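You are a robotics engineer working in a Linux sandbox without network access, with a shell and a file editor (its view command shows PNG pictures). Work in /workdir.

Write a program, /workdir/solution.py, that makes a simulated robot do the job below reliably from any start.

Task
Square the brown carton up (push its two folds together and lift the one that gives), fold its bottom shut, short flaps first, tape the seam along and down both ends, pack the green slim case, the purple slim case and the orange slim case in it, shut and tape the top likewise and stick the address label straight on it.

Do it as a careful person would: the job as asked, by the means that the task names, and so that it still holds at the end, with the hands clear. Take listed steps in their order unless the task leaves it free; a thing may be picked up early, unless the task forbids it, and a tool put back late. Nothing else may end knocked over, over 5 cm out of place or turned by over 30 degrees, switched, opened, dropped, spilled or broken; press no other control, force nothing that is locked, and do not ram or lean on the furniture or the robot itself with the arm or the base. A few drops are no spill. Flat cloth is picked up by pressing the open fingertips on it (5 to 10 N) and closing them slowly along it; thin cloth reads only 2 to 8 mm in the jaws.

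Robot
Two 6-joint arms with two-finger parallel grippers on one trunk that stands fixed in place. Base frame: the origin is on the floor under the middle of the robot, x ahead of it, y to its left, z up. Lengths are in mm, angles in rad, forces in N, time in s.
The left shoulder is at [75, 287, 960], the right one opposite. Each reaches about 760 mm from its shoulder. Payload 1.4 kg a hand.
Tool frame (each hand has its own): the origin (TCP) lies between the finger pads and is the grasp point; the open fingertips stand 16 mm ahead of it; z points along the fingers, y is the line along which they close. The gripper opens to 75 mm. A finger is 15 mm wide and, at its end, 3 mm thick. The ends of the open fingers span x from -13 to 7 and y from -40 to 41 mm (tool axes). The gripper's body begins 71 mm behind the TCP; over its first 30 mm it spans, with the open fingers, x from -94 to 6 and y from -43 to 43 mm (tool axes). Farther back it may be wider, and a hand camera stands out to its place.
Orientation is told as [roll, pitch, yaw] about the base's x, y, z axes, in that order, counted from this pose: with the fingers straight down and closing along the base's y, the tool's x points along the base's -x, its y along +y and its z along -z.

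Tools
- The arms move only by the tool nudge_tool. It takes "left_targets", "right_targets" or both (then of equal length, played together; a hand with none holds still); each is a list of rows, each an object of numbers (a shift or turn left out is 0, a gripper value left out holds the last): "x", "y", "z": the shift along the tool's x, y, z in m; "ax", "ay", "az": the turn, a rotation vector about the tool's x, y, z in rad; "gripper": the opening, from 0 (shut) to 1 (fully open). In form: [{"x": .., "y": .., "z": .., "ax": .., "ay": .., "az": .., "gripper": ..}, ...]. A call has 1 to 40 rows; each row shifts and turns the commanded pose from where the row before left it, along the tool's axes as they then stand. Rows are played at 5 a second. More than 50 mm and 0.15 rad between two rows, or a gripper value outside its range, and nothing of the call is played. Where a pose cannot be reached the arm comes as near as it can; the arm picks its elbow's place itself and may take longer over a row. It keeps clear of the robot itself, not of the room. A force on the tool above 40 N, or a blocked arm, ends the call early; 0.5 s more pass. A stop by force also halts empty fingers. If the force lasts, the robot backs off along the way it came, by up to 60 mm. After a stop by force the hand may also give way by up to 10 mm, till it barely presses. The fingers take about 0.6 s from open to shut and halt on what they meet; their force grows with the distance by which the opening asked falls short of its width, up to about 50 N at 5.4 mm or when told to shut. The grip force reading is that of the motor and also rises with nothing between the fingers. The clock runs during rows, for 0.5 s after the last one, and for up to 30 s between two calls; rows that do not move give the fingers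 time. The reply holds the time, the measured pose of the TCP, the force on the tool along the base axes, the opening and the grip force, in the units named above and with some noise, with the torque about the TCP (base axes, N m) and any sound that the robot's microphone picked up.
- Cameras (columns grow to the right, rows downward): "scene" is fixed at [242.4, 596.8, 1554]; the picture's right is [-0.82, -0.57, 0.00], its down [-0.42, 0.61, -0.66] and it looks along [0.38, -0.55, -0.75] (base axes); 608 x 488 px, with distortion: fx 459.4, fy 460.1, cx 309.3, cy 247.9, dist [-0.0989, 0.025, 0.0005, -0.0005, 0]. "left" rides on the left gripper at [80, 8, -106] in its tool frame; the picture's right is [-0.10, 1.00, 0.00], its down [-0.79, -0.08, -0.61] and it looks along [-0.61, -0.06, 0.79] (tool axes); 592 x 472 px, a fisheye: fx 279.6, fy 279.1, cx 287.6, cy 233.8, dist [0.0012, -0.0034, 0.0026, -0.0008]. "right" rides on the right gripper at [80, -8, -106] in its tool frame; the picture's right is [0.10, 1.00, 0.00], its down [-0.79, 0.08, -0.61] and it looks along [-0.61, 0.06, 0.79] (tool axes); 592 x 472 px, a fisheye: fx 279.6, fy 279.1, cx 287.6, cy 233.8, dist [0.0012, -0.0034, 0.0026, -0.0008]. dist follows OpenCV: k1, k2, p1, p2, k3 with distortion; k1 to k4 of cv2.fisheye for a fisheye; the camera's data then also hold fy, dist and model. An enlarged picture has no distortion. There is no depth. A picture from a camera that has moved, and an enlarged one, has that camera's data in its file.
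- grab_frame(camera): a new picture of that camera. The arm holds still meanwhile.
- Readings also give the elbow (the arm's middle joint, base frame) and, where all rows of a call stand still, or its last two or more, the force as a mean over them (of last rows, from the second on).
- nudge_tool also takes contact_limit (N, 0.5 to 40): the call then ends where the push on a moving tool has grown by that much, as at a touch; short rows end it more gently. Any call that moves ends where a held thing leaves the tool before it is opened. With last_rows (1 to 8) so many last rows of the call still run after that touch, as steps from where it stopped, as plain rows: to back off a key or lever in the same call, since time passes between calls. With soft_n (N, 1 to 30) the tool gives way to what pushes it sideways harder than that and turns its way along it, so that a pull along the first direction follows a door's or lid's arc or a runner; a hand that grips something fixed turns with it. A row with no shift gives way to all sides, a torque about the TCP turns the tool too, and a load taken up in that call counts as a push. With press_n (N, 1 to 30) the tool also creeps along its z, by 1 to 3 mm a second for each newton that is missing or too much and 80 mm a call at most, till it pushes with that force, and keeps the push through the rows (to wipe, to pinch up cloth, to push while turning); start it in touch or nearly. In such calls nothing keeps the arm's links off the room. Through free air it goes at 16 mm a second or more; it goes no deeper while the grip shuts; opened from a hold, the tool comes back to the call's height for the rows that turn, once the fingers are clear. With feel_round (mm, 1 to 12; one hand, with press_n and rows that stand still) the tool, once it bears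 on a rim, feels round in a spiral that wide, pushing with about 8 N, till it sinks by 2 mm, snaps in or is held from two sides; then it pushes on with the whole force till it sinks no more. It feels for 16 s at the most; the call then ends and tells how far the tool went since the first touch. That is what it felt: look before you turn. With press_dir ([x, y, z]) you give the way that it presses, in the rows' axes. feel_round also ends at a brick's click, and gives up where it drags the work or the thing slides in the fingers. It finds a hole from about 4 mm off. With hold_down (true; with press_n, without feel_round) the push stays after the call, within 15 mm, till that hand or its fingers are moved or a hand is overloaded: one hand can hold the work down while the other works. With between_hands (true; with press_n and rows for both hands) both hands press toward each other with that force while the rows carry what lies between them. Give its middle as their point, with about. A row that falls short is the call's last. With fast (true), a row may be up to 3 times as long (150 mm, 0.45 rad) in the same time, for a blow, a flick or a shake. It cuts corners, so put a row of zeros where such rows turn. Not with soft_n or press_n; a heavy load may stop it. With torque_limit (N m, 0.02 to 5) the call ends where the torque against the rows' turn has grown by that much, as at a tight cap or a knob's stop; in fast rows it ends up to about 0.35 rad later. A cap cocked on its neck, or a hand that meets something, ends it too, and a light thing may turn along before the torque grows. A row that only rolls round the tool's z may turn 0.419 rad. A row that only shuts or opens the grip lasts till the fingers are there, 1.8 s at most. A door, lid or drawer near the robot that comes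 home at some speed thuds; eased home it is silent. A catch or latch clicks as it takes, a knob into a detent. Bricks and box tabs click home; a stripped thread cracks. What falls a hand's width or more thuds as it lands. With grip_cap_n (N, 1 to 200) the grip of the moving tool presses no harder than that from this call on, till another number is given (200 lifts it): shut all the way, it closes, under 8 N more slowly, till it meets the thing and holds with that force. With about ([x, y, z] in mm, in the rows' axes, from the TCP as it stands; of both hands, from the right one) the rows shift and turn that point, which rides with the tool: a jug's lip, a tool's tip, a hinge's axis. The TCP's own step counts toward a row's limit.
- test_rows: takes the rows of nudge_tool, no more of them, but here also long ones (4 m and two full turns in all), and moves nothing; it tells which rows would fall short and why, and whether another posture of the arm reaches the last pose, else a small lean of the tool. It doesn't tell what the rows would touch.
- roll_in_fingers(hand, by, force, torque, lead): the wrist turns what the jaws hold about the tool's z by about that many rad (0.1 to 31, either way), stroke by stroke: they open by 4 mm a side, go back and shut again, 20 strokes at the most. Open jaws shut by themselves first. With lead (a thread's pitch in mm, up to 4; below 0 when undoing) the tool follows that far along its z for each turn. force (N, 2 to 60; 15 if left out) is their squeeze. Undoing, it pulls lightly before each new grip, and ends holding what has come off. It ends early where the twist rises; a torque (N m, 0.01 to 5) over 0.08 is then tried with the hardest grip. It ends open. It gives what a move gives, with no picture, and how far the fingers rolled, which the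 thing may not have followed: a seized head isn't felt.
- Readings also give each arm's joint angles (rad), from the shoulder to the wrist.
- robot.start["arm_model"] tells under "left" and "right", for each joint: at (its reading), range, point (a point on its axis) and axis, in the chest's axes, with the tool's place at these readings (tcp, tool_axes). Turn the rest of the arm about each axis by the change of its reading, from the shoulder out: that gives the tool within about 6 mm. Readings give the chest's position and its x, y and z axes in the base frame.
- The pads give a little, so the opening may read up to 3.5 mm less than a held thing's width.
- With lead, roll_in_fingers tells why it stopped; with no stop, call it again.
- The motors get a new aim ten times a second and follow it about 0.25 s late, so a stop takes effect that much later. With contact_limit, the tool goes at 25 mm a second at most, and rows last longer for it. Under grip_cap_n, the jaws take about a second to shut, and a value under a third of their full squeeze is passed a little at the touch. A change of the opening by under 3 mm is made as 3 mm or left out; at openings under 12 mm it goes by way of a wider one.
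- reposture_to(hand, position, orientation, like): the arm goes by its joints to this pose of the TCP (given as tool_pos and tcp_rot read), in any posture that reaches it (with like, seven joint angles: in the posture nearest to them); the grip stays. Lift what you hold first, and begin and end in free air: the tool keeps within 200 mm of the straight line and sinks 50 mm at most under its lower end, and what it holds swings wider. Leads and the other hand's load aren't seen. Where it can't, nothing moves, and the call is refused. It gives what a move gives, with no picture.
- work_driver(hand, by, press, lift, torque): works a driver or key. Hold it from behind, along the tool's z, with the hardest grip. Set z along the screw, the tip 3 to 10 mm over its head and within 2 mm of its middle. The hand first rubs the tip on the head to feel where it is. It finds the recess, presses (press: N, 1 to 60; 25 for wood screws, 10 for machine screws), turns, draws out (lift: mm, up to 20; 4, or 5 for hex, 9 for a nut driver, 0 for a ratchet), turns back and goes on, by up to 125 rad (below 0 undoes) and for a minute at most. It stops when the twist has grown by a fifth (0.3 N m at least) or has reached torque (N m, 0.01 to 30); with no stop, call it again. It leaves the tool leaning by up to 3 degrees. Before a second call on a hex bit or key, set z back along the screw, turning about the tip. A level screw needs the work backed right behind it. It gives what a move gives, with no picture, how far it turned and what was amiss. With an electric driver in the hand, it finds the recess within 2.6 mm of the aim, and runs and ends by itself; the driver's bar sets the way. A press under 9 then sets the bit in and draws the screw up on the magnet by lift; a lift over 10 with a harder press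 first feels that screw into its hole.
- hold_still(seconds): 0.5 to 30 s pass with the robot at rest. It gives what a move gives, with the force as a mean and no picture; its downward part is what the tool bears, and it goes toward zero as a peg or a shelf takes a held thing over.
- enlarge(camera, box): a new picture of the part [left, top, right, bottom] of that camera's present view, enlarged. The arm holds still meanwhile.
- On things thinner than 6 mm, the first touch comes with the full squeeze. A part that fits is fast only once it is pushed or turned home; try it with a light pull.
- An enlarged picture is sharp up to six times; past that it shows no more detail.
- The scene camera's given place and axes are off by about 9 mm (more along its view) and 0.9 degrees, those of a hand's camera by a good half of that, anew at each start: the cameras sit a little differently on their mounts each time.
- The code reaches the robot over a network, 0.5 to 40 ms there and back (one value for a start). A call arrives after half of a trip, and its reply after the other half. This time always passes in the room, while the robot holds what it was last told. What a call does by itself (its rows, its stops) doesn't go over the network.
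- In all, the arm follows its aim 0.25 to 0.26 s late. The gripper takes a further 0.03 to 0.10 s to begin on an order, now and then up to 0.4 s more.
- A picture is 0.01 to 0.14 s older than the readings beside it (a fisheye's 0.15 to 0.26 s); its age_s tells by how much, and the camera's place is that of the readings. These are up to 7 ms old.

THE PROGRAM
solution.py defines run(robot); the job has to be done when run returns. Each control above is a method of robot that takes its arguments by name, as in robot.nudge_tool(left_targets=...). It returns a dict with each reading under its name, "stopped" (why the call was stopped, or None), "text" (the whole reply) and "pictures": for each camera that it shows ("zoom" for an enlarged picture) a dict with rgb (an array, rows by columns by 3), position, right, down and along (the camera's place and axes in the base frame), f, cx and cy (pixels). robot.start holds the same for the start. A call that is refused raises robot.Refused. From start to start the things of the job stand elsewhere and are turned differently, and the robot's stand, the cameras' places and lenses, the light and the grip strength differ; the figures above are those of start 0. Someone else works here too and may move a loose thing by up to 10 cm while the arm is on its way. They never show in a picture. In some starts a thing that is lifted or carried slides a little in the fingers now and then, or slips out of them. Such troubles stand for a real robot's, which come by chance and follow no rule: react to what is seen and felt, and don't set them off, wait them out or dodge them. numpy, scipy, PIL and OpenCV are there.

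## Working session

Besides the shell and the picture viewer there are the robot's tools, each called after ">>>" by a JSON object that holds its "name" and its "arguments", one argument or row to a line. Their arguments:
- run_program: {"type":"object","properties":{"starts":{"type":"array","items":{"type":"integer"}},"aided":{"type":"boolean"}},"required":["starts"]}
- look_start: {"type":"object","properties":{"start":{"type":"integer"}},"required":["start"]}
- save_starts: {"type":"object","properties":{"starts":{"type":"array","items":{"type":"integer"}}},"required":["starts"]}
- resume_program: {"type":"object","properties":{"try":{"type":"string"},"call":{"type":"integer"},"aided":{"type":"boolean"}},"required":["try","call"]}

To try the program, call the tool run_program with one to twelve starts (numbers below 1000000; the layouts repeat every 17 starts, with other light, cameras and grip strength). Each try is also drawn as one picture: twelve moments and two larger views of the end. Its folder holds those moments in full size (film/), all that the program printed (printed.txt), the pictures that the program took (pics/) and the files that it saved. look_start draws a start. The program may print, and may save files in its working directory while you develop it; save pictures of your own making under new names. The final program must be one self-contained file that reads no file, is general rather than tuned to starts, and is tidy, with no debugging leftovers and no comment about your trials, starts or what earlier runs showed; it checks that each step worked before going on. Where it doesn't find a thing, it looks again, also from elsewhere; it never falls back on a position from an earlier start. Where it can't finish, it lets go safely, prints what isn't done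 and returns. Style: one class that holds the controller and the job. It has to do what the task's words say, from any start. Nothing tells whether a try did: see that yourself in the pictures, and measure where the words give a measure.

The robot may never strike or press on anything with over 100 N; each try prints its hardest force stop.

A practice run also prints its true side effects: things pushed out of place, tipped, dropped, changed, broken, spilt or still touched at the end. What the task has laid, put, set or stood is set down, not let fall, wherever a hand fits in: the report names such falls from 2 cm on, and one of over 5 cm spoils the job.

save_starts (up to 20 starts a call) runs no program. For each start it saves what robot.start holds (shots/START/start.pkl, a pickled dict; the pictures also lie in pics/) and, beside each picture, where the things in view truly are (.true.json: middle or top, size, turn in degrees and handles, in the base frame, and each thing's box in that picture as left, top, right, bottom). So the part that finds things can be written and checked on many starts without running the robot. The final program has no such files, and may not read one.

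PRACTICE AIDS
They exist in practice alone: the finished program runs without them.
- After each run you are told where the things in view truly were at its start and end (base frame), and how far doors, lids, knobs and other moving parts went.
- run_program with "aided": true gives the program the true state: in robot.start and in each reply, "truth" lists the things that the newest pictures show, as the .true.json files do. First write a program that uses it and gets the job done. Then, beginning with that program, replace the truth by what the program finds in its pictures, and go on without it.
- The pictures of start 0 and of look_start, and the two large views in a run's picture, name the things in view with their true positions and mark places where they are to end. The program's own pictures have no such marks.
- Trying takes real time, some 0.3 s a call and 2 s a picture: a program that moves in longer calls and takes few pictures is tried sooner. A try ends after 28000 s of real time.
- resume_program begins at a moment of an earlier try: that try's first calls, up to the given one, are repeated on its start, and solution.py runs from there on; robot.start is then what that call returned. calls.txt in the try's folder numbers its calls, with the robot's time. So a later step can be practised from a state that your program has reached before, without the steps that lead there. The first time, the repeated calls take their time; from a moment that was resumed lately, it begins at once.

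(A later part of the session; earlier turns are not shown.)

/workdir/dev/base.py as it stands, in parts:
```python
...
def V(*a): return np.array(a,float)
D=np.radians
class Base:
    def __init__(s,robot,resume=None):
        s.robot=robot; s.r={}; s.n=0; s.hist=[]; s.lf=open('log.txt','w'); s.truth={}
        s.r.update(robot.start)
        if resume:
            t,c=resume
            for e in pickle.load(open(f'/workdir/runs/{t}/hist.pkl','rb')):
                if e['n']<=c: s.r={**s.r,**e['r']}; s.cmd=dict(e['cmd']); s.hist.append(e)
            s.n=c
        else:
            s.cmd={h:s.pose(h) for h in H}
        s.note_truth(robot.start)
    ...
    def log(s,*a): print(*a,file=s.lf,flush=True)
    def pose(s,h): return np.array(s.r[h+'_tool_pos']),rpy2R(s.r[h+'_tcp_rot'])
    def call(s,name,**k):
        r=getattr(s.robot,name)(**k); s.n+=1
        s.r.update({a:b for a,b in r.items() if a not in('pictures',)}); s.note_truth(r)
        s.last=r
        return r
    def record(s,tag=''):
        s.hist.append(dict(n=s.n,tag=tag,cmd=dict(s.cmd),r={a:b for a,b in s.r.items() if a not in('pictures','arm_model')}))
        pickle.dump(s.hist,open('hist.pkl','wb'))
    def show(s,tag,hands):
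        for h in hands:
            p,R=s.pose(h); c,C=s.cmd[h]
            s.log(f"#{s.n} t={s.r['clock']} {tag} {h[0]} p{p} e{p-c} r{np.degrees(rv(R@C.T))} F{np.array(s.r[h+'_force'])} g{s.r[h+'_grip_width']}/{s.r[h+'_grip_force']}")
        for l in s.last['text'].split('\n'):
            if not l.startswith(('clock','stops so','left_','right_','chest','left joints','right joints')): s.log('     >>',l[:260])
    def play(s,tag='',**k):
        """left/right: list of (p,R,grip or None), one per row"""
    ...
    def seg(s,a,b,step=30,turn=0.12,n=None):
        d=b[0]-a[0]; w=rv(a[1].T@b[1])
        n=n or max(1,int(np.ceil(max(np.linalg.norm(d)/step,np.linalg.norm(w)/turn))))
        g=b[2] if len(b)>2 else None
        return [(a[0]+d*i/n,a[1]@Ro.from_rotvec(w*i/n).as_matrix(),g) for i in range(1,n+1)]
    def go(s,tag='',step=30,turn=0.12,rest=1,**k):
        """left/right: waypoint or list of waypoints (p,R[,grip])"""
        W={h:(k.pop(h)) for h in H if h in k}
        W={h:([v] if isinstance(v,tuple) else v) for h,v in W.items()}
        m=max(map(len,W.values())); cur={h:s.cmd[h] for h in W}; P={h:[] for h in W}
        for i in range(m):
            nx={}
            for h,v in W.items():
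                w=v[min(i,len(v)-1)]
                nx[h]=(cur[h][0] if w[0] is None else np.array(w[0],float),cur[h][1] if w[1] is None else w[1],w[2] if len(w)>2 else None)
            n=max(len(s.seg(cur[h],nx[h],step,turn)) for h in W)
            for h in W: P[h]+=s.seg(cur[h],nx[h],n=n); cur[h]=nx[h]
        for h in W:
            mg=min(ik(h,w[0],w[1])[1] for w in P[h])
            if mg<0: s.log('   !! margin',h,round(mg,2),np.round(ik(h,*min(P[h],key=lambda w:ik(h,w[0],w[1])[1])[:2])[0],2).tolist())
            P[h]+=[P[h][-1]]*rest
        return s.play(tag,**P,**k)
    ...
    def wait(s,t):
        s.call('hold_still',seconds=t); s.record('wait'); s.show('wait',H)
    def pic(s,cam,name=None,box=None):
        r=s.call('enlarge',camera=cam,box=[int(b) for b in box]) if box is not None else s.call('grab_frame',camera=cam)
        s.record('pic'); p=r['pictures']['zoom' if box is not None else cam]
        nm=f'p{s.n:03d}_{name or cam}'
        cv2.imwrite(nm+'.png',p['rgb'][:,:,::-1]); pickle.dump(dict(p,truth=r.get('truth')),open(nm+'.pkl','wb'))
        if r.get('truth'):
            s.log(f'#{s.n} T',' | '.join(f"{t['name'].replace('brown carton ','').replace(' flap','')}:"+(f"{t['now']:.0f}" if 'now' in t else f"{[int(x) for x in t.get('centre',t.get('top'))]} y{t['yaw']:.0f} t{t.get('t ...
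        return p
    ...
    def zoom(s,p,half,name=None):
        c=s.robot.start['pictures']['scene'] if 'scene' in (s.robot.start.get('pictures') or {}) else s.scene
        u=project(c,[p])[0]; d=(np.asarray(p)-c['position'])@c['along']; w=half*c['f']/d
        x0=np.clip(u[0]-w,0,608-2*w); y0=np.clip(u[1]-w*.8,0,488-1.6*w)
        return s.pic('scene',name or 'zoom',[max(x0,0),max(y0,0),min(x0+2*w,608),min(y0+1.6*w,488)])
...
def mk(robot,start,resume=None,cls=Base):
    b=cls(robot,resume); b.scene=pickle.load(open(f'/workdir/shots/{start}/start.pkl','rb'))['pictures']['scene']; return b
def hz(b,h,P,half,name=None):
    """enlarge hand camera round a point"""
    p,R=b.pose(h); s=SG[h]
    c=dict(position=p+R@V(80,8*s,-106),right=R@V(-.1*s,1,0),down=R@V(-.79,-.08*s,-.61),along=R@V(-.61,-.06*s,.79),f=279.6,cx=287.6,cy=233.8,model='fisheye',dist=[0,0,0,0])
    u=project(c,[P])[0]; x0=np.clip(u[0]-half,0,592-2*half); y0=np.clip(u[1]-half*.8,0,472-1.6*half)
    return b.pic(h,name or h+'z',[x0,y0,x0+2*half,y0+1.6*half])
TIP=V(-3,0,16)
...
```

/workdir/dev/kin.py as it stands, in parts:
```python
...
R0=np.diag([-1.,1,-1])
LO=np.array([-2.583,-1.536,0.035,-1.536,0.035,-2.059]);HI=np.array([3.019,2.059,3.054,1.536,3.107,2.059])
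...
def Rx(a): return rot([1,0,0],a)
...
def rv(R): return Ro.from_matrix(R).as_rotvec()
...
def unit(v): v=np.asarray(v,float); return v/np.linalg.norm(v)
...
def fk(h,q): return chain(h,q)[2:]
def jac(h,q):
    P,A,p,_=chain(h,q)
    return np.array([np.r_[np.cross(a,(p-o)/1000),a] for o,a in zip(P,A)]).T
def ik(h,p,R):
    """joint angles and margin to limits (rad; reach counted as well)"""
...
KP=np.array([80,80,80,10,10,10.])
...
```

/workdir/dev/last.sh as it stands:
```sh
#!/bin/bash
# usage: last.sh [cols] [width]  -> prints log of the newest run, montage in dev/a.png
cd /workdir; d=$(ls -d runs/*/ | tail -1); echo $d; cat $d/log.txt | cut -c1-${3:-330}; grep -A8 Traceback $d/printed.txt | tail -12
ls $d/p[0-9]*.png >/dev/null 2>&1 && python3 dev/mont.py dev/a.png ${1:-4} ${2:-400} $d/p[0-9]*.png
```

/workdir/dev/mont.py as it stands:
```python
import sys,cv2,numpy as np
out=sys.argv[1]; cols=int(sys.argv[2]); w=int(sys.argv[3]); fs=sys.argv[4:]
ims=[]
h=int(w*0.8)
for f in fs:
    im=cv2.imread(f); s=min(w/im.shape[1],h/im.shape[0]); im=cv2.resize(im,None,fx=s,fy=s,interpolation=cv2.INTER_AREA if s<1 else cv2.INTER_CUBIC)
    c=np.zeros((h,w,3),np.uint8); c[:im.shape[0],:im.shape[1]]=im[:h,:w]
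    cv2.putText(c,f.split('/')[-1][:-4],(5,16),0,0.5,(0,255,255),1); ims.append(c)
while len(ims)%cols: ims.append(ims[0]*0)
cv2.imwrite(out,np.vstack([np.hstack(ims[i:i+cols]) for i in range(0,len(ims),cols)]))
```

```bash
cd /workdir; cat > dev/mo.py <<'E'
"""motion layer: aims are wanted poses + force; friction and load are fed forward"""
from base import *
LEAD={'left':np.array([[8.3,22.5,12,18,19,16],[-3.8,-21,-25.5,-15.5,-15,-14]])/1000,
      'right':np.array([[5.2,18.5,13.5,16.5,16,14],[-7.8,-22,-16.5,-19,-20.5,-17]])/1000}
Z3=np.zeros(3); UP=V(0,0,1)
class Aim:
    """tool point `at` placed at `p`, pushing with force F there"""
    def __init__(s,p,R,at=Z3,F=Z3,grip=None,T=None):
        s.R=R; s.at=np.asarray(at,float); s.p=np.asarray(p,float); s.F=np.asarray(F,float); s.grip=grip
    @property
    def tcp(s): return s.p-s.R@s.at
    def but(s,d=Z3,**k):
        return Aim(**{**dict(p=s.p+d,R=s.R,at=s.at,F=s.F,grip=None),**k})
class Mo(Base):
    def __init__(s,robot,resume=None):
        Base.__init__(s,robot,resume)
        s.aim={h:Aim(*s.pose(h)) for h in H}; s.lead={h:np.zeros(6) for h in H}; s.load={h:(0,Z3) for h in H}; s.mem={}
        if resume and 'aim' in s.hist[-1]:
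            e=s.hist[-1]; s.aim={h:Aim(**e['aim'][h]) for h in H}; s.lead=dict(e['lead']); s.load=dict(e['load']); s.mem=dict(e.get('mem',{})); s.truth={**e.get('truth',{}),**s.truth}
        elif resume:
            for h in H: s.lead[h]=np.clip(ik(h,*s.cmd[h])[0]-ik(h,*s.pose(h))[0],LEAD[h][1],LEAD[h][0])
    def record(s,tag=''):
        s.hist.append(dict(n=s.n,tag=tag,cmd=dict(s.cmd),aim={h:dict(vars(a)) for h,a in s.aim.items()},lead=dict(s.lead),load=dict(s.load),mem=dict(s.mem),truth=dict(s.truth),r={a:b for a,b in s.r.items() if a not in('pictures','arm_model','truth')}))
        pickle.dump(s.hist,open('hist.pkl','wb'))
    def point(s,h,at=None):
        p,R=s.pose(h); return p+R@(s.aim[h].at if at is None else at)
    def show(s,tag,hands):
        for h in hands:
            a=s.aim[h]; p,R=s.pose(h); c=p+R@a.at
            s.log(f"#{s.n} t={s.r['clock']} {tag} {h[0]} p{c} e{c-a.p} r{np.degrees(rv(R@a.R.T))} F{np.round(s.r[h+'_force']).astype(int)} g{s.r[h+'_grip_width']}".replace('  ',' '))
        for l in s.last['text'].split('\n'):
            if not l.startswith(('clock','stops so','left_','right_','chest','left joints','right joints')): s.log('     >>',l[:260])
    def command(s,h,a,q):
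        W,com=s.load[h]; lift=W*UP
        wrench=np.r_[a.F+lift,(np.cross(a.R@a.at,a.F)+np.cross(a.R@com,lift))/1000]
        return fk(h,np.clip(q+s.lead[h]+jac(h,q).T@wrench/KP,LO+.002,HI-.002))
    def between(s,h,a,b,t,joint):
        pa=a.tcp+a.R@b.at
        if joint:
            p,R=fk(h,(1-t)*ik(h,a.tcp,a.R)[0]+t*ik(h,b.tcp,b.R)[0]); p=p+R@b.at
        else: p,R=pa+t*(b.p-pa),a.R@Ro.from_rotvec(t*rv(a.R.T@b.R)).as_matrix()
        return Aim(p,R,b.at,a.F+t*(b.F-a.F),b.grip)
    def move(s,tag='',step=25,turn=.1,rest=1,joint=False,**k):
        W={h:k.pop(h) for h in H if h in k}; W={h:[v] if isinstance(v,Aim) else list(v) for h,v in W.items()}
        rows={h:[] for h in W}; worst=9; cur=dict(s.cmd); Q={h:ik(h,s.aim[h].tcp,s.aim[h].R)[0] for h in W}
        for i in range(max(map(len,W.values()))):
            A={h:s.aim[h] for h in W}; B={h:v[min(i,len(v)-1)] for h,v in W.items()}
            n=max(max(np.linalg.norm(B[h].p-A[h].tcp-A[h].R@B[h].at)/step,np.linalg.norm(rv(A[h].R.T@B[h].R))/turn,np.linalg.norm(B[h].F-A[h].F)/4,
                  np.abs(ik(h,B[h].tcp,B[h].R)[0]-Q[h]).max()/turn*joint,1) for h in W); n=int(np.ceil(n-1e-6))
            for j in range(1,n+1):
                nx={}
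                for h in W:
                    a=s.between(h,A[h],B[h],j/n,joint); q,m=ik(h,a.tcp,a.R); dq=q-Q[h]; Q[h]=q
                    if m<worst: worst=m; wq=(h,q)
                    s.lead[h]=np.clip(s.lead[h]+dq*12,np.minimum(LEAD[h][1]*.9,s.lead[h]),np.maximum(LEAD[h][0]*.9,s.lead[h]))
                    nx[h]=(*s.command(h,a,q),a.grip)
                m=max(len(s.seg(cur[h],nx[h],49,.148)) for h in W)
                for h in W: rows[h]+=s.seg(cur[h],nx[h],n=m); cur[h]=nx[h]
            for h in W: s.aim[h]=B[h]
        if worst<0.0: s.log('   !! margin',wq[0],round(worst,2),np.round(wq[1],2).tolist())
        r=s.play(tag,**{h:v+[v[-1]]*rest for h,v in rows.items()},**k)
        if r['stopped']:
            for h in W: s.aim[h]=Aim(s.point(h),s.pose(h)[1],s.aim[h].at); s.lead[h]=np.zeros(6)
        return r
    def settle(s,*hands,tol=1.2,n=4):
        for _ in range(n):
            todo={}
            for h in hands:
                a=s.aim[h]; p,R=s.pose(h); d=a.p-p-R@a.at
                if np.linalg.norm(d)<tol: continue
                e=ik(h,a.tcp,a.R)[0]-ik(h,p,R)[0]; L=s.lead[h]
                now=L+e
                s.lead[h]=np.where(np.abs(e)<.002,L,np.where(e*now>0,np.where(np.abs(now)>.006,L+e,np.where(e>0,*LEAD[h])*.7),np.where(e>0,*LEAD[h])*.7))
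                s.lead[h]=np.clip(s.lead[h],LEAD[h][1]*2.2,LEAD[h][0]*2.2); todo[h]=a
            if not todo: break
            s.move('settle',**todo)
    def grip(s,h,w,rows=3,**k): return s.move('grip',rest=rows,**{h:s.aim[h].but(grip=w)},**k)
    def by(s,h,d,tag='by',**k): return s.move(tag,**{h:s.aim[h].but(d)},**k)
    def T(s,name): return s.truth['brown carton'+(' '+name if name else '')]
def start(robot,n,resume=None): return mk(robot,n,resume,Mo)
def finger(side,w): return V(-3,side*(w/2+1),16)
E
cat > solution.py <<'E'
import sys; sys.path.insert(0,'/workdir/dev')
from mo import *
def run(robot):
    b=start(robot,4); b.keep=lambda n:'left wall' in n or n=='brown carton'
    RL=Rx(D(-32))@R0; RR=Rx(D(22))@R0; f=finger(-1,50)
    A=V(435,345,742); C=V(435,-45,750)
    b.move(left=Aim(A+V(0,25,60),RL,TIP,grip=0),right=Aim(C+V(0,-15,50),RR,f,grip=50))
    b.move(left=Aim(A+V(0,15,0),RL,TIP,(0,0,-3)),right=Aim(C+V(0,-12,-9),RR,f,(0,0,-3)),step=10)
    zt=b.point('right')[2]; zl=b.point('left')[2]
    for dz in (3,6,8,10,12):
        y=b.T('')['centre'][1]-235
        b.move(left=Aim(V(435,347+y,zl),RL,TIP,(0,0,-2)),right=Aim(V(435,-53+y,zt+dz),RR,f),step=5); b.settle('right')
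        b.move('touch',left=b.aim['left'].but(F=(0,-4,-2)),right=b.aim['right'].but(V(0,8,0),F=(0,3,0)),step=4)
        hz(b,'right',b.point('right'),30,f'dz{dz}')
        b.move('squeeze',left=b.aim['left'].but(F=(0,-20,-4)),right=b.aim['right'].but(F=(0,20,0)))
        b.move('lift',right=b.aim['right'].but(V(0,1,20),F=(0,20,1)),step=4); b.pic('right',f'l{dz}')
        b.move('down',right=b.aim['right'].but(V(0,-1,-20)),step=5)
        b.move('release',left=b.aim['left'].but(V(0,5,0),F=(0,0,-2)),right=b.aim['right'].but(V(0,-8,0),F=(0,0,0)))
        b.pic('left','x'); os.remove(f'p{b.n:03d}_x.png')
E
```

```text
(no output)
```

>>> {"name": "run_program", "arguments": {
  "starts": [4],
  "aided": true
}}

```text
start 4: the program ran to its end; ended at 74 s after 65 calls; force stops 0; side effects: parcel gun is still touched; picture: runs/024_start4/film.png
truly, at the start (base frame, mm): brown carton middle [435.0, 235.0, 742.0], turned -90.0 degrees; green slim case middle [317.0, -175.0, 759.0], turned -90.0 degrees; brown carton inside top [390.0, 235.0, 828.0], turned -90.0 degrees; purple slim case middle [401.0, -175.0, 759.0], turned -90.0 degrees; orange slim case middle [485.0, -175.0, 759.0], turned -90.0 degrees; address label middle [605.0, -180.0, 815.0], turned -90.0 degrees; brown carton right bottom flap middle [345.0, 40.0, 745.0], turned to -0.0 degrees (shut 90.0, open 0.0); brown carton back bottom flap middle [341.0, 65.0, 752.0], turned to 0.0 degrees (shut 90.0, open 0.0); brown carton back wall middle [435.0, 65.0, 752.0], turned to 178.0 degrees (shut 90.0, open 0.0); brown carton front bottom flap middle [341.0, 235.0, 742.0], turned to 0.0 degrees (shut 90.0, open 0.0); brown carton left bottom flap middle [345.0, 260.0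, 749.0], turned to 0.0 degrees (shut 90.0, open 0.0); brown carton back top flap middle [529.0, 65.0, 752.0], turned to 0.0 degrees (shut 90.0, open 0.0); brown carton left wall middle [435.0, 260.0, 749.0], turned to 2.0 degrees (shut 90.0, open 0.0); label feeder middle [631.0, -180.0, 777.0], turned -90.0 degrees; brown carton front top flap middle [529.0, 235.0, 742.0], turned to 0.0 degrees (shut 90.0, open 0.0); brown carton left top flap middle [525.0, 260.0, 749.0], turned to 0.0 degrees (shut 90.0, open 0.0)
truly, at the end (base frame, mm): brown carton middle [435.0, 245.0, 742.0], turned -89.0 degrees; green slim case middle [317.0, -175.0, 759.0], turned -90.0 degrees; brown carton inside top [390.0, 245.0, 829.0], turned -89.0 degrees; purple slim case middle [401.0, -175.0, 759.0], turned -90.0 degrees; orange slim case middle [485.0, -175.0, 759.0], turned -90.0 degrees; address label middle [605.0, -180.0, 815.0], turned -90.0 degrees; brown carton right wall middle [437.0, 50.0, 745.0], turned to 2.0 degrees (shut 90.0, open 0.0); red tape gun middle [470.0, 500.0, 769.0], turned 14.0 degrees; brown carton back wall middle [437.0, 76.0, 752.0], turned to 178.0 degrees (shut 90.0, open 0.0); brown carton right bottom flap middle [347.0, 49.0, 745.0], turned to -0.0 degrees (shut 90.0, open 0.0); brown carton back bottom flap middle [343.0, 74.0, 752.0], turned to 0.0 degrees (shut 90.0, open 0.0); brown carton back top flap middle [531.0, 77.0, 752.0], turned to 0.0 degrees (shut 90.0, open 0.0); brown carton left wall middle [435.0, 271.0, 749.0], turned to 2.0 degrees (shut 90.0, open 0.0); brown carton left top flap middle [525.0, 272.0, 749.0], turned to 0.0 degrees (shut 90.0, open 0.0); brown carton left bottom flap middle [345.0, 270.0, 749.0],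 turned to 0.0 degrees (shut 90.0, open 0.0); brown carton front top flap middle [529.0, 247.0, 742.0], turned to 0.0 degrees (shut 90.0, open 0.0)
truly, parts that move: brown carton right bottom flap turns from 90 (shut) to 0 (open) degrees: -0 at the start, -0 to -0 on the way, -0 at the end; brown carton back bottom flap turns from 90 (shut) to 0 (open) degrees: 0 at the start, 0 to 0 on the way, 0 at the end; brown carton back wall turns from 90 (shut) to 0 (open) degrees: 178 at the start, 178 to 178 on the way, 178 at the end; brown carton front bottom flap turns from 90 (shut) to 0 (open) degrees: 0 at the start, 0 to 0 on the way, -0 at the end; brown carton left bottom flap turns from 90 (shut) to 0 (open) degrees: 0 at the start, 0 to 0 on the way, 0 at the end; brown carton back top flap turns from 90 (shut) to 0 (open) degrees: 0 at the start, 0 to 0 on the way, 0 at the end; brown carton left wall turns from 90 (shut) to 0 (open) degrees: 2 at the start, 2 to 2 on the way, 2 at the end; brown carton front top flap turns from 90 (shut) to 0 (open) degrees: 0 at the start, 0 to 0 on the way, 0 at the end
```

```bash
cd /workdir; dev/last.sh 5 320 | grep -v -E "settle| down |release"
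```

```text
runs/024_start4/
#1 t=4.1 l p[436.1 370.4 803.3] e[1.1 0.4 1.3] r[0.3 0. 0. ] F[-5 -2 1] g0.0
#1 t=4.1 r p[434.9 -59.1 801. ] e[-0.1 0.9 1. ] r[ 0.4 -0.6 0.3] F[-8 -2 1] g50.0
#2 t=6.3 l p[436.8 363.2 743. ] e[1.8 3.2 1. ] r[ 0.5 -0.3 0.1] F[-1 3 6] g0.0
#2 t=6.3 r p[430.5 -57.9 740.9] e[-4.5 -0.9 -0.1] r[-0.1 0.6 0.4] F[-2 -2 7] g50.0
#3 t=7.6 l p[437.4 361.7 743.9] e[ 2.4 14.7 0.9] r[ 1.4 -0.8 0.6] F[4 8 1] g0.0
#3 t=7.6 r p[433.8 -55.3 745.3] e[-1.2 -2.3 1.3] r[ 0.1 0.4 -0.1] F[-4 -2 0] g50.0
#8 t=12.7 touch l p[436.3 342.7 744.4] e[ 1.3 -4.3 1.4] r[-0.2 -0.4 -0. ] F[2 4 0] g0.0
#8 t=12.7 touch r p[434.5 -42.7 745.4] e[-0.5 2.3 1.5] r[0.1 0. 0. ] F[-7 -6 3] g50.3
#9 T brown carton:[435, 233, 742] y-90 t0 | left wall:2
#10 t=14.5 squeeze l p[435.6 338.2 745.2] e[ 0.6 -8.8 2.2] r[-0.9 -0.1 -0.2] F[ 1 18 2] g0.0
#10 t=14.5 squeeze r p[434.8 -35.9 747.2] e[-0.2 9.1 3.3] r[ 1. -0.1 -0.2] F[ -6 -21  4] g51.4
#11 t=16.9 lift r p[435.6 -41.8 758.6] e[ 0.6 2.2 -5.3] r[ 0. -0.1 -0.5] F[ 0 -2 -1] g50.3
     >> stopped in row 7 (right hand): the arm was blocked (hand on something outside); the commanded pose is now the measured one
#12 T brown carton:[435, 233, 745] y-90 t2 | left wall:2
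#15 T brown carton:[435, 233, 742] y-90 t0 | left wall:2
#16 t=21.9 l p[448.9 413.3 742.9] e[13.9 68.3 -0.1] r[12.7 -5.2 -2.2] F[6 2 1] g0.0
#16 t=21.9 r p[432.3 -48. 742.9] e[-2.7 7. -4. ] r[0.8 0.6 0.6] F[ 6 4 -3] g50.0
#19 t=25.0 touch l p[449.6 410.5 742.9] e[14.6 65.5 -0.1] r[12.5 -5.1 -2.1] F[5 5 2] g0.0
#19 t=25.0 touch r p[436.2 -31.5 756.3] e[ 1.2 15.5 9.4] r[ 1.8 -0.8 0.4] F[-6 -3 2] g50.0
#20 T brown carton:[435, 238, 742] y-89 t0 | left wall:2
#21 t=26.8 squeeze l p[446. 346.8 752.3] e[11.  1.8 9.3] r[ 1.1 -3.1 -0.6] F[0 0 2] g0.0
#21 t=26.8 squeeze r p[432.6 60.2 789.8] e[ -2.4 107.2 42.9] r[20. -3.1 5.9] F[-2 -1 -1] g50.0
#22 t=28.8 lift r p[437.1 64.2 811.8] e[ 2.1 110.2 44.8] r[21.2 -4.2 6.2] F[ 0 0 -4] g50.0
#23 T brown carton:[435, 238, 742] y-89 t0 | left wall:2
#26 T brown carton:[435, 238, 742] y-89 t0 | left wall:2
#27 t=33.7 l p[450.1 413.5 742.6] e[15.1 63.5 -0.4] r[12.3 -4.6 -2.5] F[-3 -5 2] g0.0
#27 t=33.7 r p[437.4 -43.2 756. ] e[2.4 6.8 7.1] r[ 1.5 -0.4 0. ] F[-5 -4 2] g50.0
#32 t=38.7 touch l p[450.1 413.9 742.4] e[15.1 63.9 -0.6] r[12.4 -4.5 -2.6] F[-2 -1 0] g0.0
#32 t=38.7 touch r p[435.9 -25.2 757.2] e[ 0.9 16.8 8.3] r[ 2.4 -0.8 0.4] F[-6 -2 1] g50.0
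#33 T brown carton:[435, 245, 742] y-89 t0 | left wall:2
#34 t=40.5 squeeze l p[444. 359.8 745.3] e[9. 9.8 2.4] r[ 1.9 -1.4 -1.1] F[-1 1 2] g0.0
#34 t=40.5 squeeze r p[432.4 66.5 794.5] e[ -2.6 108.5 45.6] r[20.7 -3.1 6.3] F[-4 -2 0] g50.0
#35 t=42.5 lift r p[436.9 70.4 816.5] e[ 1.9 111.4 47.6] r[21.8 -4.3 6.4] F[ 0 1 -4] g50.0
#36 T brown carton:[435, 245, 742] y-89 t0 | left wall:2
#39 T brown carton:[435, 245, 742] y-89 t0 | left wall:2
#40 t=47.5 l p[442. 409.4 742.3] e[ 7. 52.4 -0.7] r[10.3 -2.5 -2.8] F[-1 -5 3] g0.0
#40 t=47.5 r p[436.7 -37.4 755.1] e[1.7 5.6 4.2] r[ 1.4 -0.2 0.1] F[-6 -3 1] g50.0
#45 t=52.6 touch l p[442.3 412.3 742.2] e[ 7.3 55.3 -0.8] r[10.9 -2.5 -2.8] F[-4 -4 2] g0.0
#45 t=52.6 touch r p[436.7 -19.5 758.6] e[ 1.7 15.5 7.7] r[ 2.1 -0.8 0.3] F[-6 -3 1] g50.0
#46 T brown carton:[435, 245, 742] y-89 t0 | left wall:2
#47 t=54.5 squeeze l p[443.2 367.5 746.2] e[ 8.2 10.5 3.2] r[ 2. -1. -0.7] F[1 1 2] g0.0
#47 t=54.5 squeeze r p[432.2 72.8 794.5] e[ -2.8 107.8 43.5] r[20.4 -3.2 6.1] F[-4 -2 0] g50.0
#48 t=56.4 lift r p[437.9 77.5 818.7] e[ 2.9 111.5 47.8] r[21.7 -4.6 6.3] F[ 0 -1 -3] g50.0
#49 T brown carton:[435, 245, 742] y-89 t0 | left wall:2
#52 T brown carton:[435, 245, 742] y-89 t0 | left wall:2
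#53 t=61.2 l p[446.8 420.4 742.7] e[11.8 63.4 -0.2] r[12.7 -4.3 -2.9] F[5 1 0] g0.0
#53 t=61.2 r p[439.4 -31. 766.3] e[ 4.4 12. 13.3] r[ 3. -0.9 0.7] F[0 1 1] g50.0
#58 t=66.2 touch l p[449.2 419.4 743. ] e[14.2 62.4 0.1] r[13. -4.7 -3. ] F[5 3 1] g0.0
#58 t=66.2 touch r p[436.5 -17.7 763.3] e[ 1.5 17.3 10.3] r[ 2.3 -0.8 0.5] F[-5 -3 2] g50.0
#59 T brown carton:[435, 245, 742] y-89 t0 | left wall:2
#60 t=68.2 squeeze l p[446.1 358.1 753.8] e[11.1 1.1 10.9] r[ 1. -2.5 -0.3] F[0 1 2] g0.0
#60 t=68.2 squeeze r p[432.9 74.7 799.8] e[ -2.1 109.7 46.9] r[20.9 -3.3 6.3] F[-1 0 0] g50.0
#61 t=70.1 lift r p[436.4 78.2 821.6] e[ 1.4 112.2 48.7] r[21.8 -4.3 6.6] F[-1 0 -3] g50.0
#62 T brown carton:[435, 245, 742] y-89 t0 | left wall:2
#65 T brown carton:[435, 245, 742] y-89 t0 | left wall:2
```

View /workdir/dev/a.png

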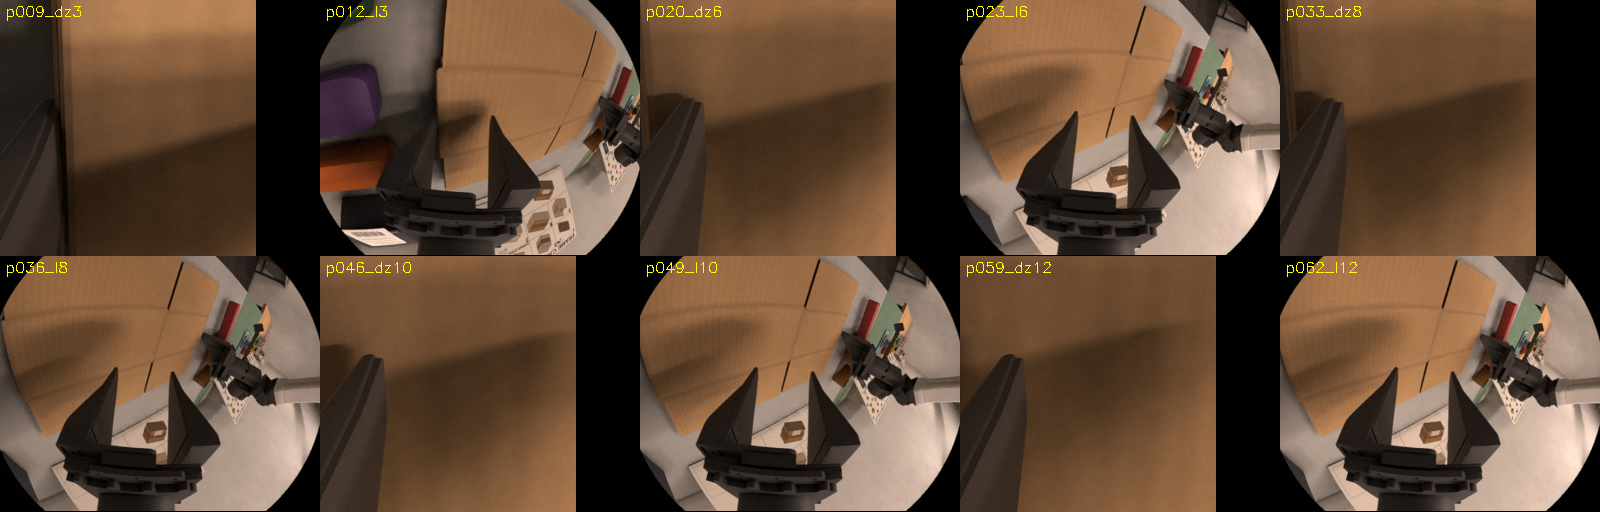

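```bash
cd /workdir
python3 - <<'E'
s=open('dev/mo.py').read()
s=s.replace("for h in W: s.aim[h]=Aim(s.point(h),s.pose(h)[1],s.aim[h].at); s.lead[h]=np.zeros(6)","for h in H: s.aim[h]=Aim(s.point(h),s.pose(h)[1],s.aim[h].at); s.lead[h]=np.zeros(6); s.cmd[h]=s.pose(h)")
open('dev/mo.py','w').write(s)
E
cat > solution.py <<'E'
import sys; sys.path.insert(0,'/workdir/dev')
from mo import *
def run(robot):
    b=start(robot,4); b.keep=lambda n:'left wall' in n or n=='brown carton'
    RL=Rx(D(-32))@R0; RR=Rx(D(30))@R0; f=finger(-1,50)
    A=V(435,345,742); C=V(435,-45,750)
    b.move(left=Aim(A+V(0,25,60),RL,TIP,grip=0),right=Aim(C+V(0,-15,50),RR,f,grip=50))
    b.move(left=Aim(A+V(0,15,0),RL,TIP,(0,0,-3)),right=Aim(C+V(0,-12,-9),RR,f,(0,0,-3)),step=10)
    zt=b.point('right')[2]; zl=b.point('left')[2]
    for dz in (4,6,8,10):
        y=b.T('')['centre'][1]-235
        b.move(left=Aim(V(435,347+y,zl),RL,TIP,(0,0,-2)),right=Aim(V(435,-53+y,zt+dz),RR,f),step=5); b.settle('right',n=2)
        b.move('touch',left=b.aim['left'].but(F=(0,-4,-2)),right=b.aim['right'].but(V(0,8,0),F=(0,3,0)),step=4)
        hz(b,'right',b.point('right'),30,f'dz{dz}')
        b.move('squeeze',left=b.aim['left'].but(F=(0,-17,-4)),right=b.aim['right'].but(F=(0,17,0)))
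        b.move('lift',right=b.aim['right'].but(V(0,1,25),F=(0,17,0)),step=4); hz(b,'right',b.point('right'),30,f'l{dz}')
        b.move('down',right=b.aim['right'].but(V(0,-1,-25)),step=5)
        b.move('release',left=b.aim['left'].but(V(0,5,0),F=(0,0,-2)),right=b.aim['right'].but(V(0,-8,0),F=(0,0,0)))
        b.pic('left','x'); os.remove(f'p{b.n:03d}_x.png')
E
```

```text
(no output)
```

>>> {"name": "run_program", "arguments": {
  "starts": [4],
  "aided": true
}}

```text
start 4: the program ran to its end; ended at 55 s after 45 calls; force stops 0; side effects: none; picture: runs/025_start4/film.png
truly, at the start (base frame, mm): brown carton middle [435.0, 235.0, 742.0], turned -90.0 degrees; green slim case middle [317.0, -175.0, 759.0], turned -90.0 degrees; brown carton inside top [390.0, 235.0, 828.0], turned -90.0 degrees; purple slim case middle [401.0, -175.0, 759.0], turned -90.0 degrees; orange slim case middle [485.0, -175.0, 759.0], turned -90.0 degrees; address label middle [605.0, -180.0, 815.0], turned -90.0 degrees; brown carton right bottom flap middle [345.0, 40.0, 745.0], turned to -0.0 degrees (shut 90.0, open 0.0); brown carton back bottom flap middle [341.0, 65.0, 752.0], turned to 0.0 degrees (shut 90.0, open 0.0); brown carton back wall middle [435.0, 65.0, 752.0], turned to 178.0 degrees (shut 90.0, open 0.0); brown carton front bottom flap middle [341.0, 235.0, 742.0], turned to 0.0 degrees (shut 90.0, open 0.0); brown carton left bottom flap middle [345.0, 260.0, 749.0], turned to 0.0 degrees (shut 90.0, open 0.0); brown carton back top flap middle [529.0, 65.0, 752.0], turned to 0.0 degrees (shut 90.0, open 0.0); brown carton left wall middle [435.0, 260.0, 749.0], turned to 2.0 degrees (shut 90.0, open 0.0); label feeder middle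 [631.0, -180.0, 777.0], turned -90.0 degrees; brown carton front top flap middle [529.0, 235.0, 742.0], turned to 0.0 degrees (shut 90.0, open 0.0); brown carton left top flap middle [525.0, 260.0, 749.0], turned to 0.0 degrees (shut 90.0, open 0.0)
truly, at the end (base frame, mm): brown carton middle [427.0, 131.0, 742.0], turned -91.0 degrees; green slim case middle [314.0, -222.0, 759.0], turned -85.0 degrees; brown carton inside top [383.0, 131.0, 828.0], turned -91.0 degrees; purple slim case middle [395.0, -226.0, 759.0], turned -85.0 degrees; orange slim case middle [490.0, -226.0, 759.0], turned -87.0 degrees; address label middle [605.0, -180.0, 815.0], turned -90.0 degrees; brown carton back wall middle [426.0, -39.0, 752.0], turned to 178.0 degrees (shut 90.0, open 0.0); brown carton back top flap middle [519.0, -40.0, 752.0], turned to 0.0 degrees (shut 90.0, open 0.0); brown carton back bottom flap middle [332.0, -38.0, 752.0], turned to 0.0 degrees (shut 90.0, open 0.0); brown carton left wall middle [428.0, 156.0, 749.0], turned to 2.0 degrees (shut 90.0, open 0.0); brown carton left top flap middle [517.0, 155.0, 749.0], turned to 0.1 degrees (shut 90.0, open 0.0); brown carton left bottom flap middle [338.0, 157.0, 749.0], turned to 0.1 degrees (shut 90.0, open 0.0); brown carton front top flap middle [521.0, 130.0, 742.0], turned to 0.0 degrees (shut 90.0, open 0.0); red tape gun middle [469.0, 484.0, 769.0], turned 10.0 degrees; brown carton front bottom flap middle [333.0, 132.0, 742.0], turned to 0.1 degrees (shut 90.0, open 0.0); label feeder middle [631.0, -180.0, 777.0], turned -90.0 degrees
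truly, parts that move: brown carton right bottom flap turns from 90 (shut) to 0 (open) degrees: -0 at the start, -0 to -0 on the way, -0 at the end; brown carton back bottom flap turns from 90 (shut) to 0 (open) degrees: 0 at the start, 0 to 0 on the way, 0 at the end; brown carton back wall turns from 90 (shut) to 0 (open) degrees: 178 at the start, 171.7 to 178 on the way, 178 at the end; brown carton front bottom flap turns from 90 (shut) to 0 (open) degrees: 0 at the start, 0 to 0.1 on the way, 0.1 at the end; brown carton left bottom flap turns from 90 (shut) to 0 (open) degrees: 0 at the start, 0 to 0.1 on the way, 0.1 at the end; brown carton back top flap turns from 90 (shut) to 0 (open) degrees: 0 at the start, 0 to 0 on the way, 0 at the end; brown carton left wall turns from 90 (shut) to 0 (open) degrees: 2 at the start, 2 to 8.3 on the way, 2 at the end; brown carton front top flap turns from 90 (shut) to 0 (open) degrees: 0 at the start, 0 to 0 on the way, 0 at the end
```

```bash
cd /workdir; dev/last.sh 4 400 | grep -v -E "settle| down |release| l p"
```

```text
runs/025_start4/
#1 t=4.1 r p[436. -59.5 801.9] e[1. 0.5 1.9] r[ 0.1 -0.7 0.5] F[-7 -2 1] g50.0
#2 t=6.4 r p[430.4 -58.6 741.1] e[-4.6 -1.6 0.1] r[-0.4 0.7 0.4] F[ 0 -2 6] g50.0
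#3 t=7.7 r p[432.3 -57.6 743.6] e[-2.7 -4.6 -1.5] r[-0.5 0.6 -0.3] F[ 0 0 -2] g50.0
#6 t=10.8 touch r p[439.6 -40. 750.2] e[4.6 5. 5.1] r[ 0.5 -1.4 0.3] F[-6 -6 2] g50.3
#7 T brown carton:[435, 235, 742] y-90 t0 | left wall:2
#8 t=12.4 squeeze r p[441.3 -34.5 753.8] e[ 6.3 10.5 8.7] r[ 1.2 -1.6 0.3] F[ -7 -19  1] g51.4
#9 t=14.6 lift r p[441.1 -33.5 770.4] e[ 6.1 10.5 0.3] r[ 1.2 -1.5 0.2] F[ 0 -14 -2] g51.1
#10 T brown carton:[436, 236, 742] y-90 t0 | left wall:8
#13 T brown carton:[435, 234, 742] y-91 t0 | left wall:2
#14 t=19.6 r p[431.6 -50.9 747.8] e[-3.4 3.1 0.6] r[0.7 0.3 0.6] F[ 4 3 -2] g50.0
#17 t=22.6 touch r p[442.2 -42.3 752.7] e[7.2 3.7 5.6] r[ 0.8 -1.5 -0. ] F[-6 -6 2] g50.3
#18 T brown carton:[434, 233, 742] y-90 t0 | left wall:2
#19 t=24.2 squeeze r p[442.5 -36.8 754.3] e[7.5 9.2 7.2] r[ 1.6 -1.8 0. ] F[ -3 -17  0] g51.1
#20 t=26.4 lift r p[428.3 37.9 807.6] e[-6.7 82.9 35.5] r[14.8 -2.6 6.3] F[ 0 1 -2] g50.0
#21 T brown carton:[432, 187, 742] y-89 t0 | left wall:2
#24 T brown carton:[432, 187, 742] y-89 t0 | left wall:2
#25 t=33.2 r p[434.1 -93.5 750.1] e[-0.9 7.5 1. ] r[1.4 0.1 0.9] F[ 6 4 -1] g50.0
#28 t=36.3 touch r p[438. -91.8 750.8] e[3. 1.2 1.7] r[ 0. -0.9 0.1] F[-6 -5 1] g50.3
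#29 T brown carton:[433, 184, 742] y-89 t0 | left wall:2
#30 t=37.9 squeeze r p[439. -86.6 752.9] e[4. 6.4 3.8] r[ 0.7 -1.1 0. ] F[ -7 -18  1] g51.1
#31 t=40.1 lift r p[438.1 -85. 772.5] e[ 3.1 7. -1.6] r[ 0.6 -0.5 -0.1] F[ 2 -14 -2] g51.1
#32 T brown carton:[433, 184, 742] y-89 t0 | left wall:8
#35 T brown carton:[433, 184, 742] y-89 t0 | left wall:2
#36 t=45.1 r p[ 433. -101.4 751.1] e[-2.  2.6 -0. ] r[0.3 0.1 0.4] F[ 3 2 -2] g50.0
#38 t=47.2 touch r p[438.5 -94.5 752.9] e[3.5 1.5 1.8] r[ 0.5 -0.9 0.2] F[-4 -5 1] g50.3
#39 T brown carton:[433, 182, 742] y-89 t0 | left wall:2
#40 t=48.8 squeeze r p[436.7 -20.1 783.6] e[ 1.7 75.9 32.5] r[14.9 -2.4 5.1] F[-4 -2 1] g50.0
#41 t=51.0 lift r p[431. -20. 803.9] e[-4. 75. 27.8] r[14.8 -1.1 4.9] F[ 1 -1 -4] g50.0
#42 T brown carton:[427, 131, 742] y-91 t0 | left wall:2
#45 T brown carton:[427, 131, 742] y-91 t0 | left wall:2
```

View /workdir/dev/a.png

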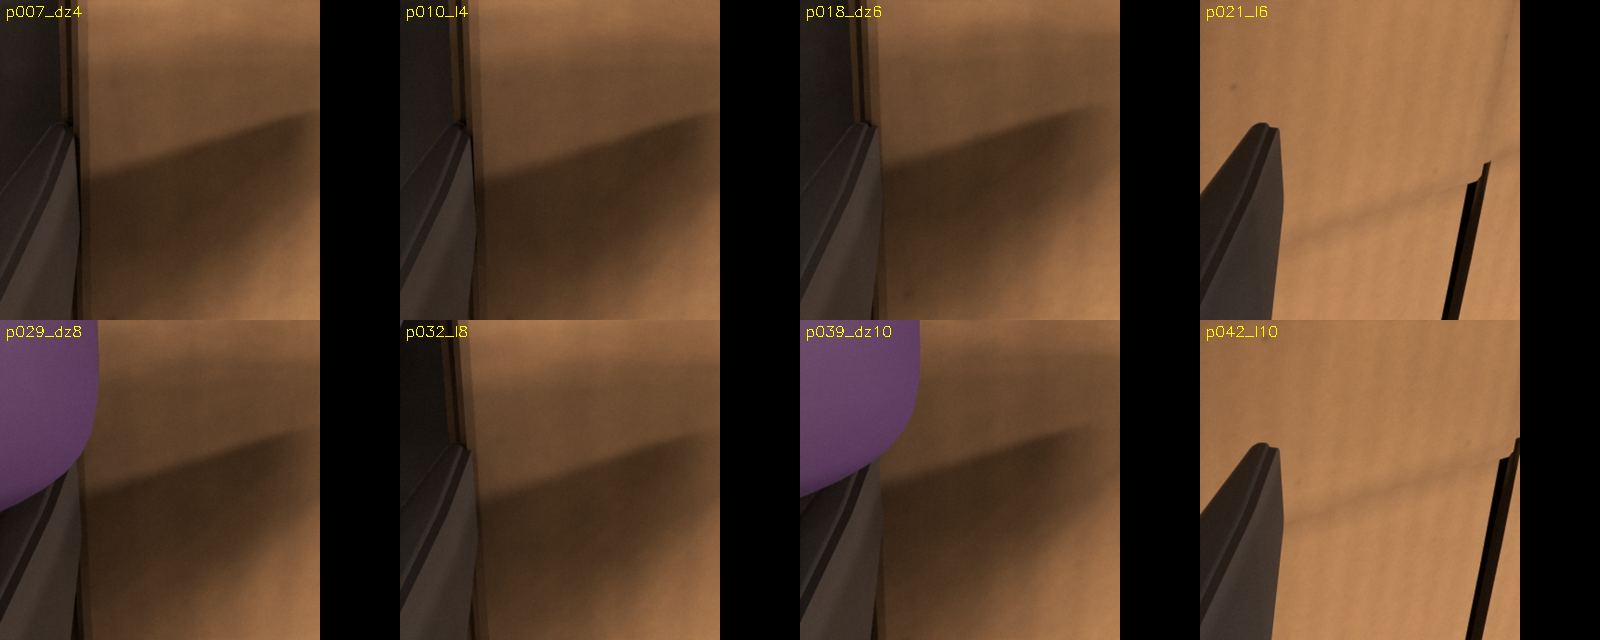

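```bash
cd /workdir
cat > solution.py <<'E'
import sys; sys.path.insert(0,'/workdir/dev')
from mo import *
def run(robot):
    b=start(robot,4); b.keep=lambda n:'left wall' in n or n=='brown carton'
    RL=Rx(D(-32))@R0; RR=Rx(D(30))@R0; f=finger(-1,50)
    A=V(435,345,742); C=V(435,-45,750)
    b.move(left=Aim(A+V(0,25,60),RL,TIP,grip=0),right=Aim(C+V(0,-15,50),RR,f,grip=50))
    b.move(left=Aim(A+V(0,15,0),RL,TIP,(0,0,-3)),right=Aim(C+V(0,-5,-9),RR,f,(0,0,-3)),step=10)
    t=b.point('right'); zl=b.point('left')[2]
    b.move(right=Aim(t+V(0,0,7.5),RR,f),step=2); b.settle('right',n=3,tol=1)
    C=b.point('right')
    b.move('touch',left=Aim(V(435,C[1]+390,zl),RL,TIP,(0,-3,-2)),step=4)
    hz(b,'right',b.point('right'),30,'touch')
    b.move('squeeze',left=b.aim['left'].but(F=(0,-17,-4)),right=b.aim['right'].but(F=(0,17,0)))
    C=b.point('right'); B=C+V(0,170,-6)
    def fork(th,F,slide,tilt):
        u=V(0,-np.cos(D(th)),np.sin(D(th))); return Aim(B+u*(170-slide),Rx(D(tilt))@R0,f,F)
    def diag(th,F): return F*unit(V(0,220+170*np.cos(D(th)),-170*np.sin(D(th))))
    L=b.aim['left']
    for seq in (((8,17,0,30),(15,14,0,30),(25,8,0,33)),((45,5,0,42),(65,4,15,45)),((85,5,35,45),)):
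        b.move('arc',left=[L.but(F=V(0,-F,-4)) for th,F,s,t in seq],right=[fork(th,diag(th,F),s,t) for th,F,s,t in seq],step=7); b.pic('right')
    b.move('press',left=L.but(F=(0,-1,-2)),right=fork(88,V(0,2,-6),35,45)); b.pic('right')
    b.move('away',left=[L.but(V(0,15,10),F=Z3),Aim(V(400,480,960),R0,TIP)]); b.pic('right')
    def corner(th,F):
        u=V(0,-np.cos(D(th)),np.sin(D(th))); return Aim(B+V(0,-5,0)+u*172,Rx(D(90-th/2))@R0,V(-3,0,16-25/np.tan(D(th/2))),F)
    b.move('over',right=[corner(100,V(0,2,-5)),corner(120,V(0,1,-4)),corner(140,V(0,0,-3))],step=10); b.pic('right')
    b.move('back',right=[corner(120,V(0,0,-1)),corner(100,Z3),corner(80,Z3)],step=10); b.pic('right')
    b.move('off',right=b.aim['right'].but(V(0,-50,50))); b.wait(3); b.zoom(V(435,200,820),260)
E
```

```text
(no output)
```

>>> {"name": "run_program", "arguments": {
  "starts": [4],
  "aided": true
}}

```text
start 4: the program ran to its end; ended at 43 s after 26 calls; force stops 0; side effects: none; picture: runs/026_start4/film.png
truly, at the start (base frame, mm): brown carton middle [435.0, 235.0, 742.0], turned -90.0 degrees; green slim case middle [317.0, -175.0, 759.0], turned -90.0 degrees; brown carton inside top [390.0, 235.0, 828.0], turned -90.0 degrees; purple slim case middle [401.0, -175.0, 759.0], turned -90.0 degrees; orange slim case middle [485.0, -175.0, 759.0], turned -90.0 degrees; address label middle [605.0, -180.0, 815.0], turned -90.0 degrees; brown carton right bottom flap middle [345.0, 40.0, 745.0], turned to -0.0 degrees (shut 90.0, open 0.0); brown carton back bottom flap middle [341.0, 65.0, 752.0], turned to 0.0 degrees (shut 90.0, open 0.0); brown carton back wall middle [435.0, 65.0, 752.0], turned to 178.0 degrees (shut 90.0, open 0.0);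 brown carton front bottom flap middle [341.0, 235.0, 742.0], turned to 0.0 degrees (shut 90.0, open 0.0); brown carton left bottom flap middle [345.0, 260.0, 749.0], turned to 0.0 degrees (shut 90.0, open 0.0); brown carton back top flap middle [529.0, 65.0, 752.0], turned to 0.0 degrees (shut 90.0, open 0.0); brown carton left wall middle [435.0, 260.0, 749.0], turned to 2.0 degrees (shut 90.0, open 0.0); label feeder middle [631.0, -180.0, 777.0], turned -90.0 degrees; brown carton front top flap middle [529.0, 235.0, 742.0], turned to 0.0 degrees (shut 90.0, open 0.0); brown carton left top flap middle [525.0, 260.0, 749.0], turned to 0.0 degrees (shut 90.0, open 0.0)
truly, at the end (base frame, mm): brown carton middle [413.0, 115.0, 742.0], turned -87.0 degrees; green slim case middle [317.0, -175.0, 759.0], turned -90.0 degrees; brown carton inside top [368.0, 112.0, 828.0], turned -87.0 degrees; purple slim case middle [401.0, -175.0, 759.0], turned -90.0 degrees; orange slim case middle [485.0, -175.0, 759.0], turned -90.0 degrees; address label middle [605.0, -180.0, 815.0], turned -90.0 degrees; brown carton back wall middle [411.0, 139.0, 914.0], turned to 81.9 degrees (shut 90.0, open 0.0); brown carton right wall middle [418.0, 16.0, 828.0], turned to 98.1 degrees (shut 90.0, open 0.0); brown carton back top flap middle [505.0, 145.0, 914.0], turned to 0.0 degrees (shut 90.0, open 0.0); brown carton right top flap middle [508.0, 21.0, 828.0], turned to -0.0 degrees (shut 90.0, open 0.0); brown carton back bottom flap middle [318.0, 134.0, 914.0], turned to 0.0 degrees (shut 90.0, open 0.0); brown carton right bottom flap middle [329.0, 10.0, 828.0], turned to -0.0 degrees (shut 90.0, open 0.0); red tape gun middle [469.0, 484.0, 769.0], turned 10.0 degrees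; brown carton left wall middle [406.0, 239.0, 828.0], turned to 98.1 degrees (shut 90.0, open 0.0); brown carton front top flap middle [506.0, 120.0, 742.0], turned to 0.0 degrees (shut 90.0, open 0.0); brown carton front bottom flap middle [319.0, 110.0, 742.0], turned to 0.8 degrees (shut 90.0, open 0.0)
truly, parts that move: brown carton right bottom flap turns from 90 (shut) to 0 (open) degrees: -0 at the start, -0 to -0 on the way, -0 at the end; brown carton back bottom flap turns from 90 (shut) to 0 (open) degrees: 0 at the start, 0 to 0 on the way, 0 at the end; brown carton back wall turns from 90 (shut) to 0 (open) degrees: 178 at the start, 45 to 178 on the way, 81.9 at the end; brown carton front bottom flap turns from 90 (shut) to 0 (open) degrees: 0 at the start, 0 to 0.8 on the way, 0.8 at the end; brown carton left bottom flap turns from 90 (shut) to 0 (open) degrees: 0 at the start, 0 to 0 on the way, -0 at the end; brown carton back top flap turns from 90 (shut) to 0 (open) degrees: 0 at the start, 0 to 0 on the way, 0 at the end; brown carton left wall turns from 90 (shut) to 0 (open) degrees: 2 at the start, 2 to 135 on the way, 98.1 at the end; brown carton front top flap turns from 90 (shut) to 0 (open) degrees: 0 at the start, 0 to 0 on the way, 0 at the end
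```

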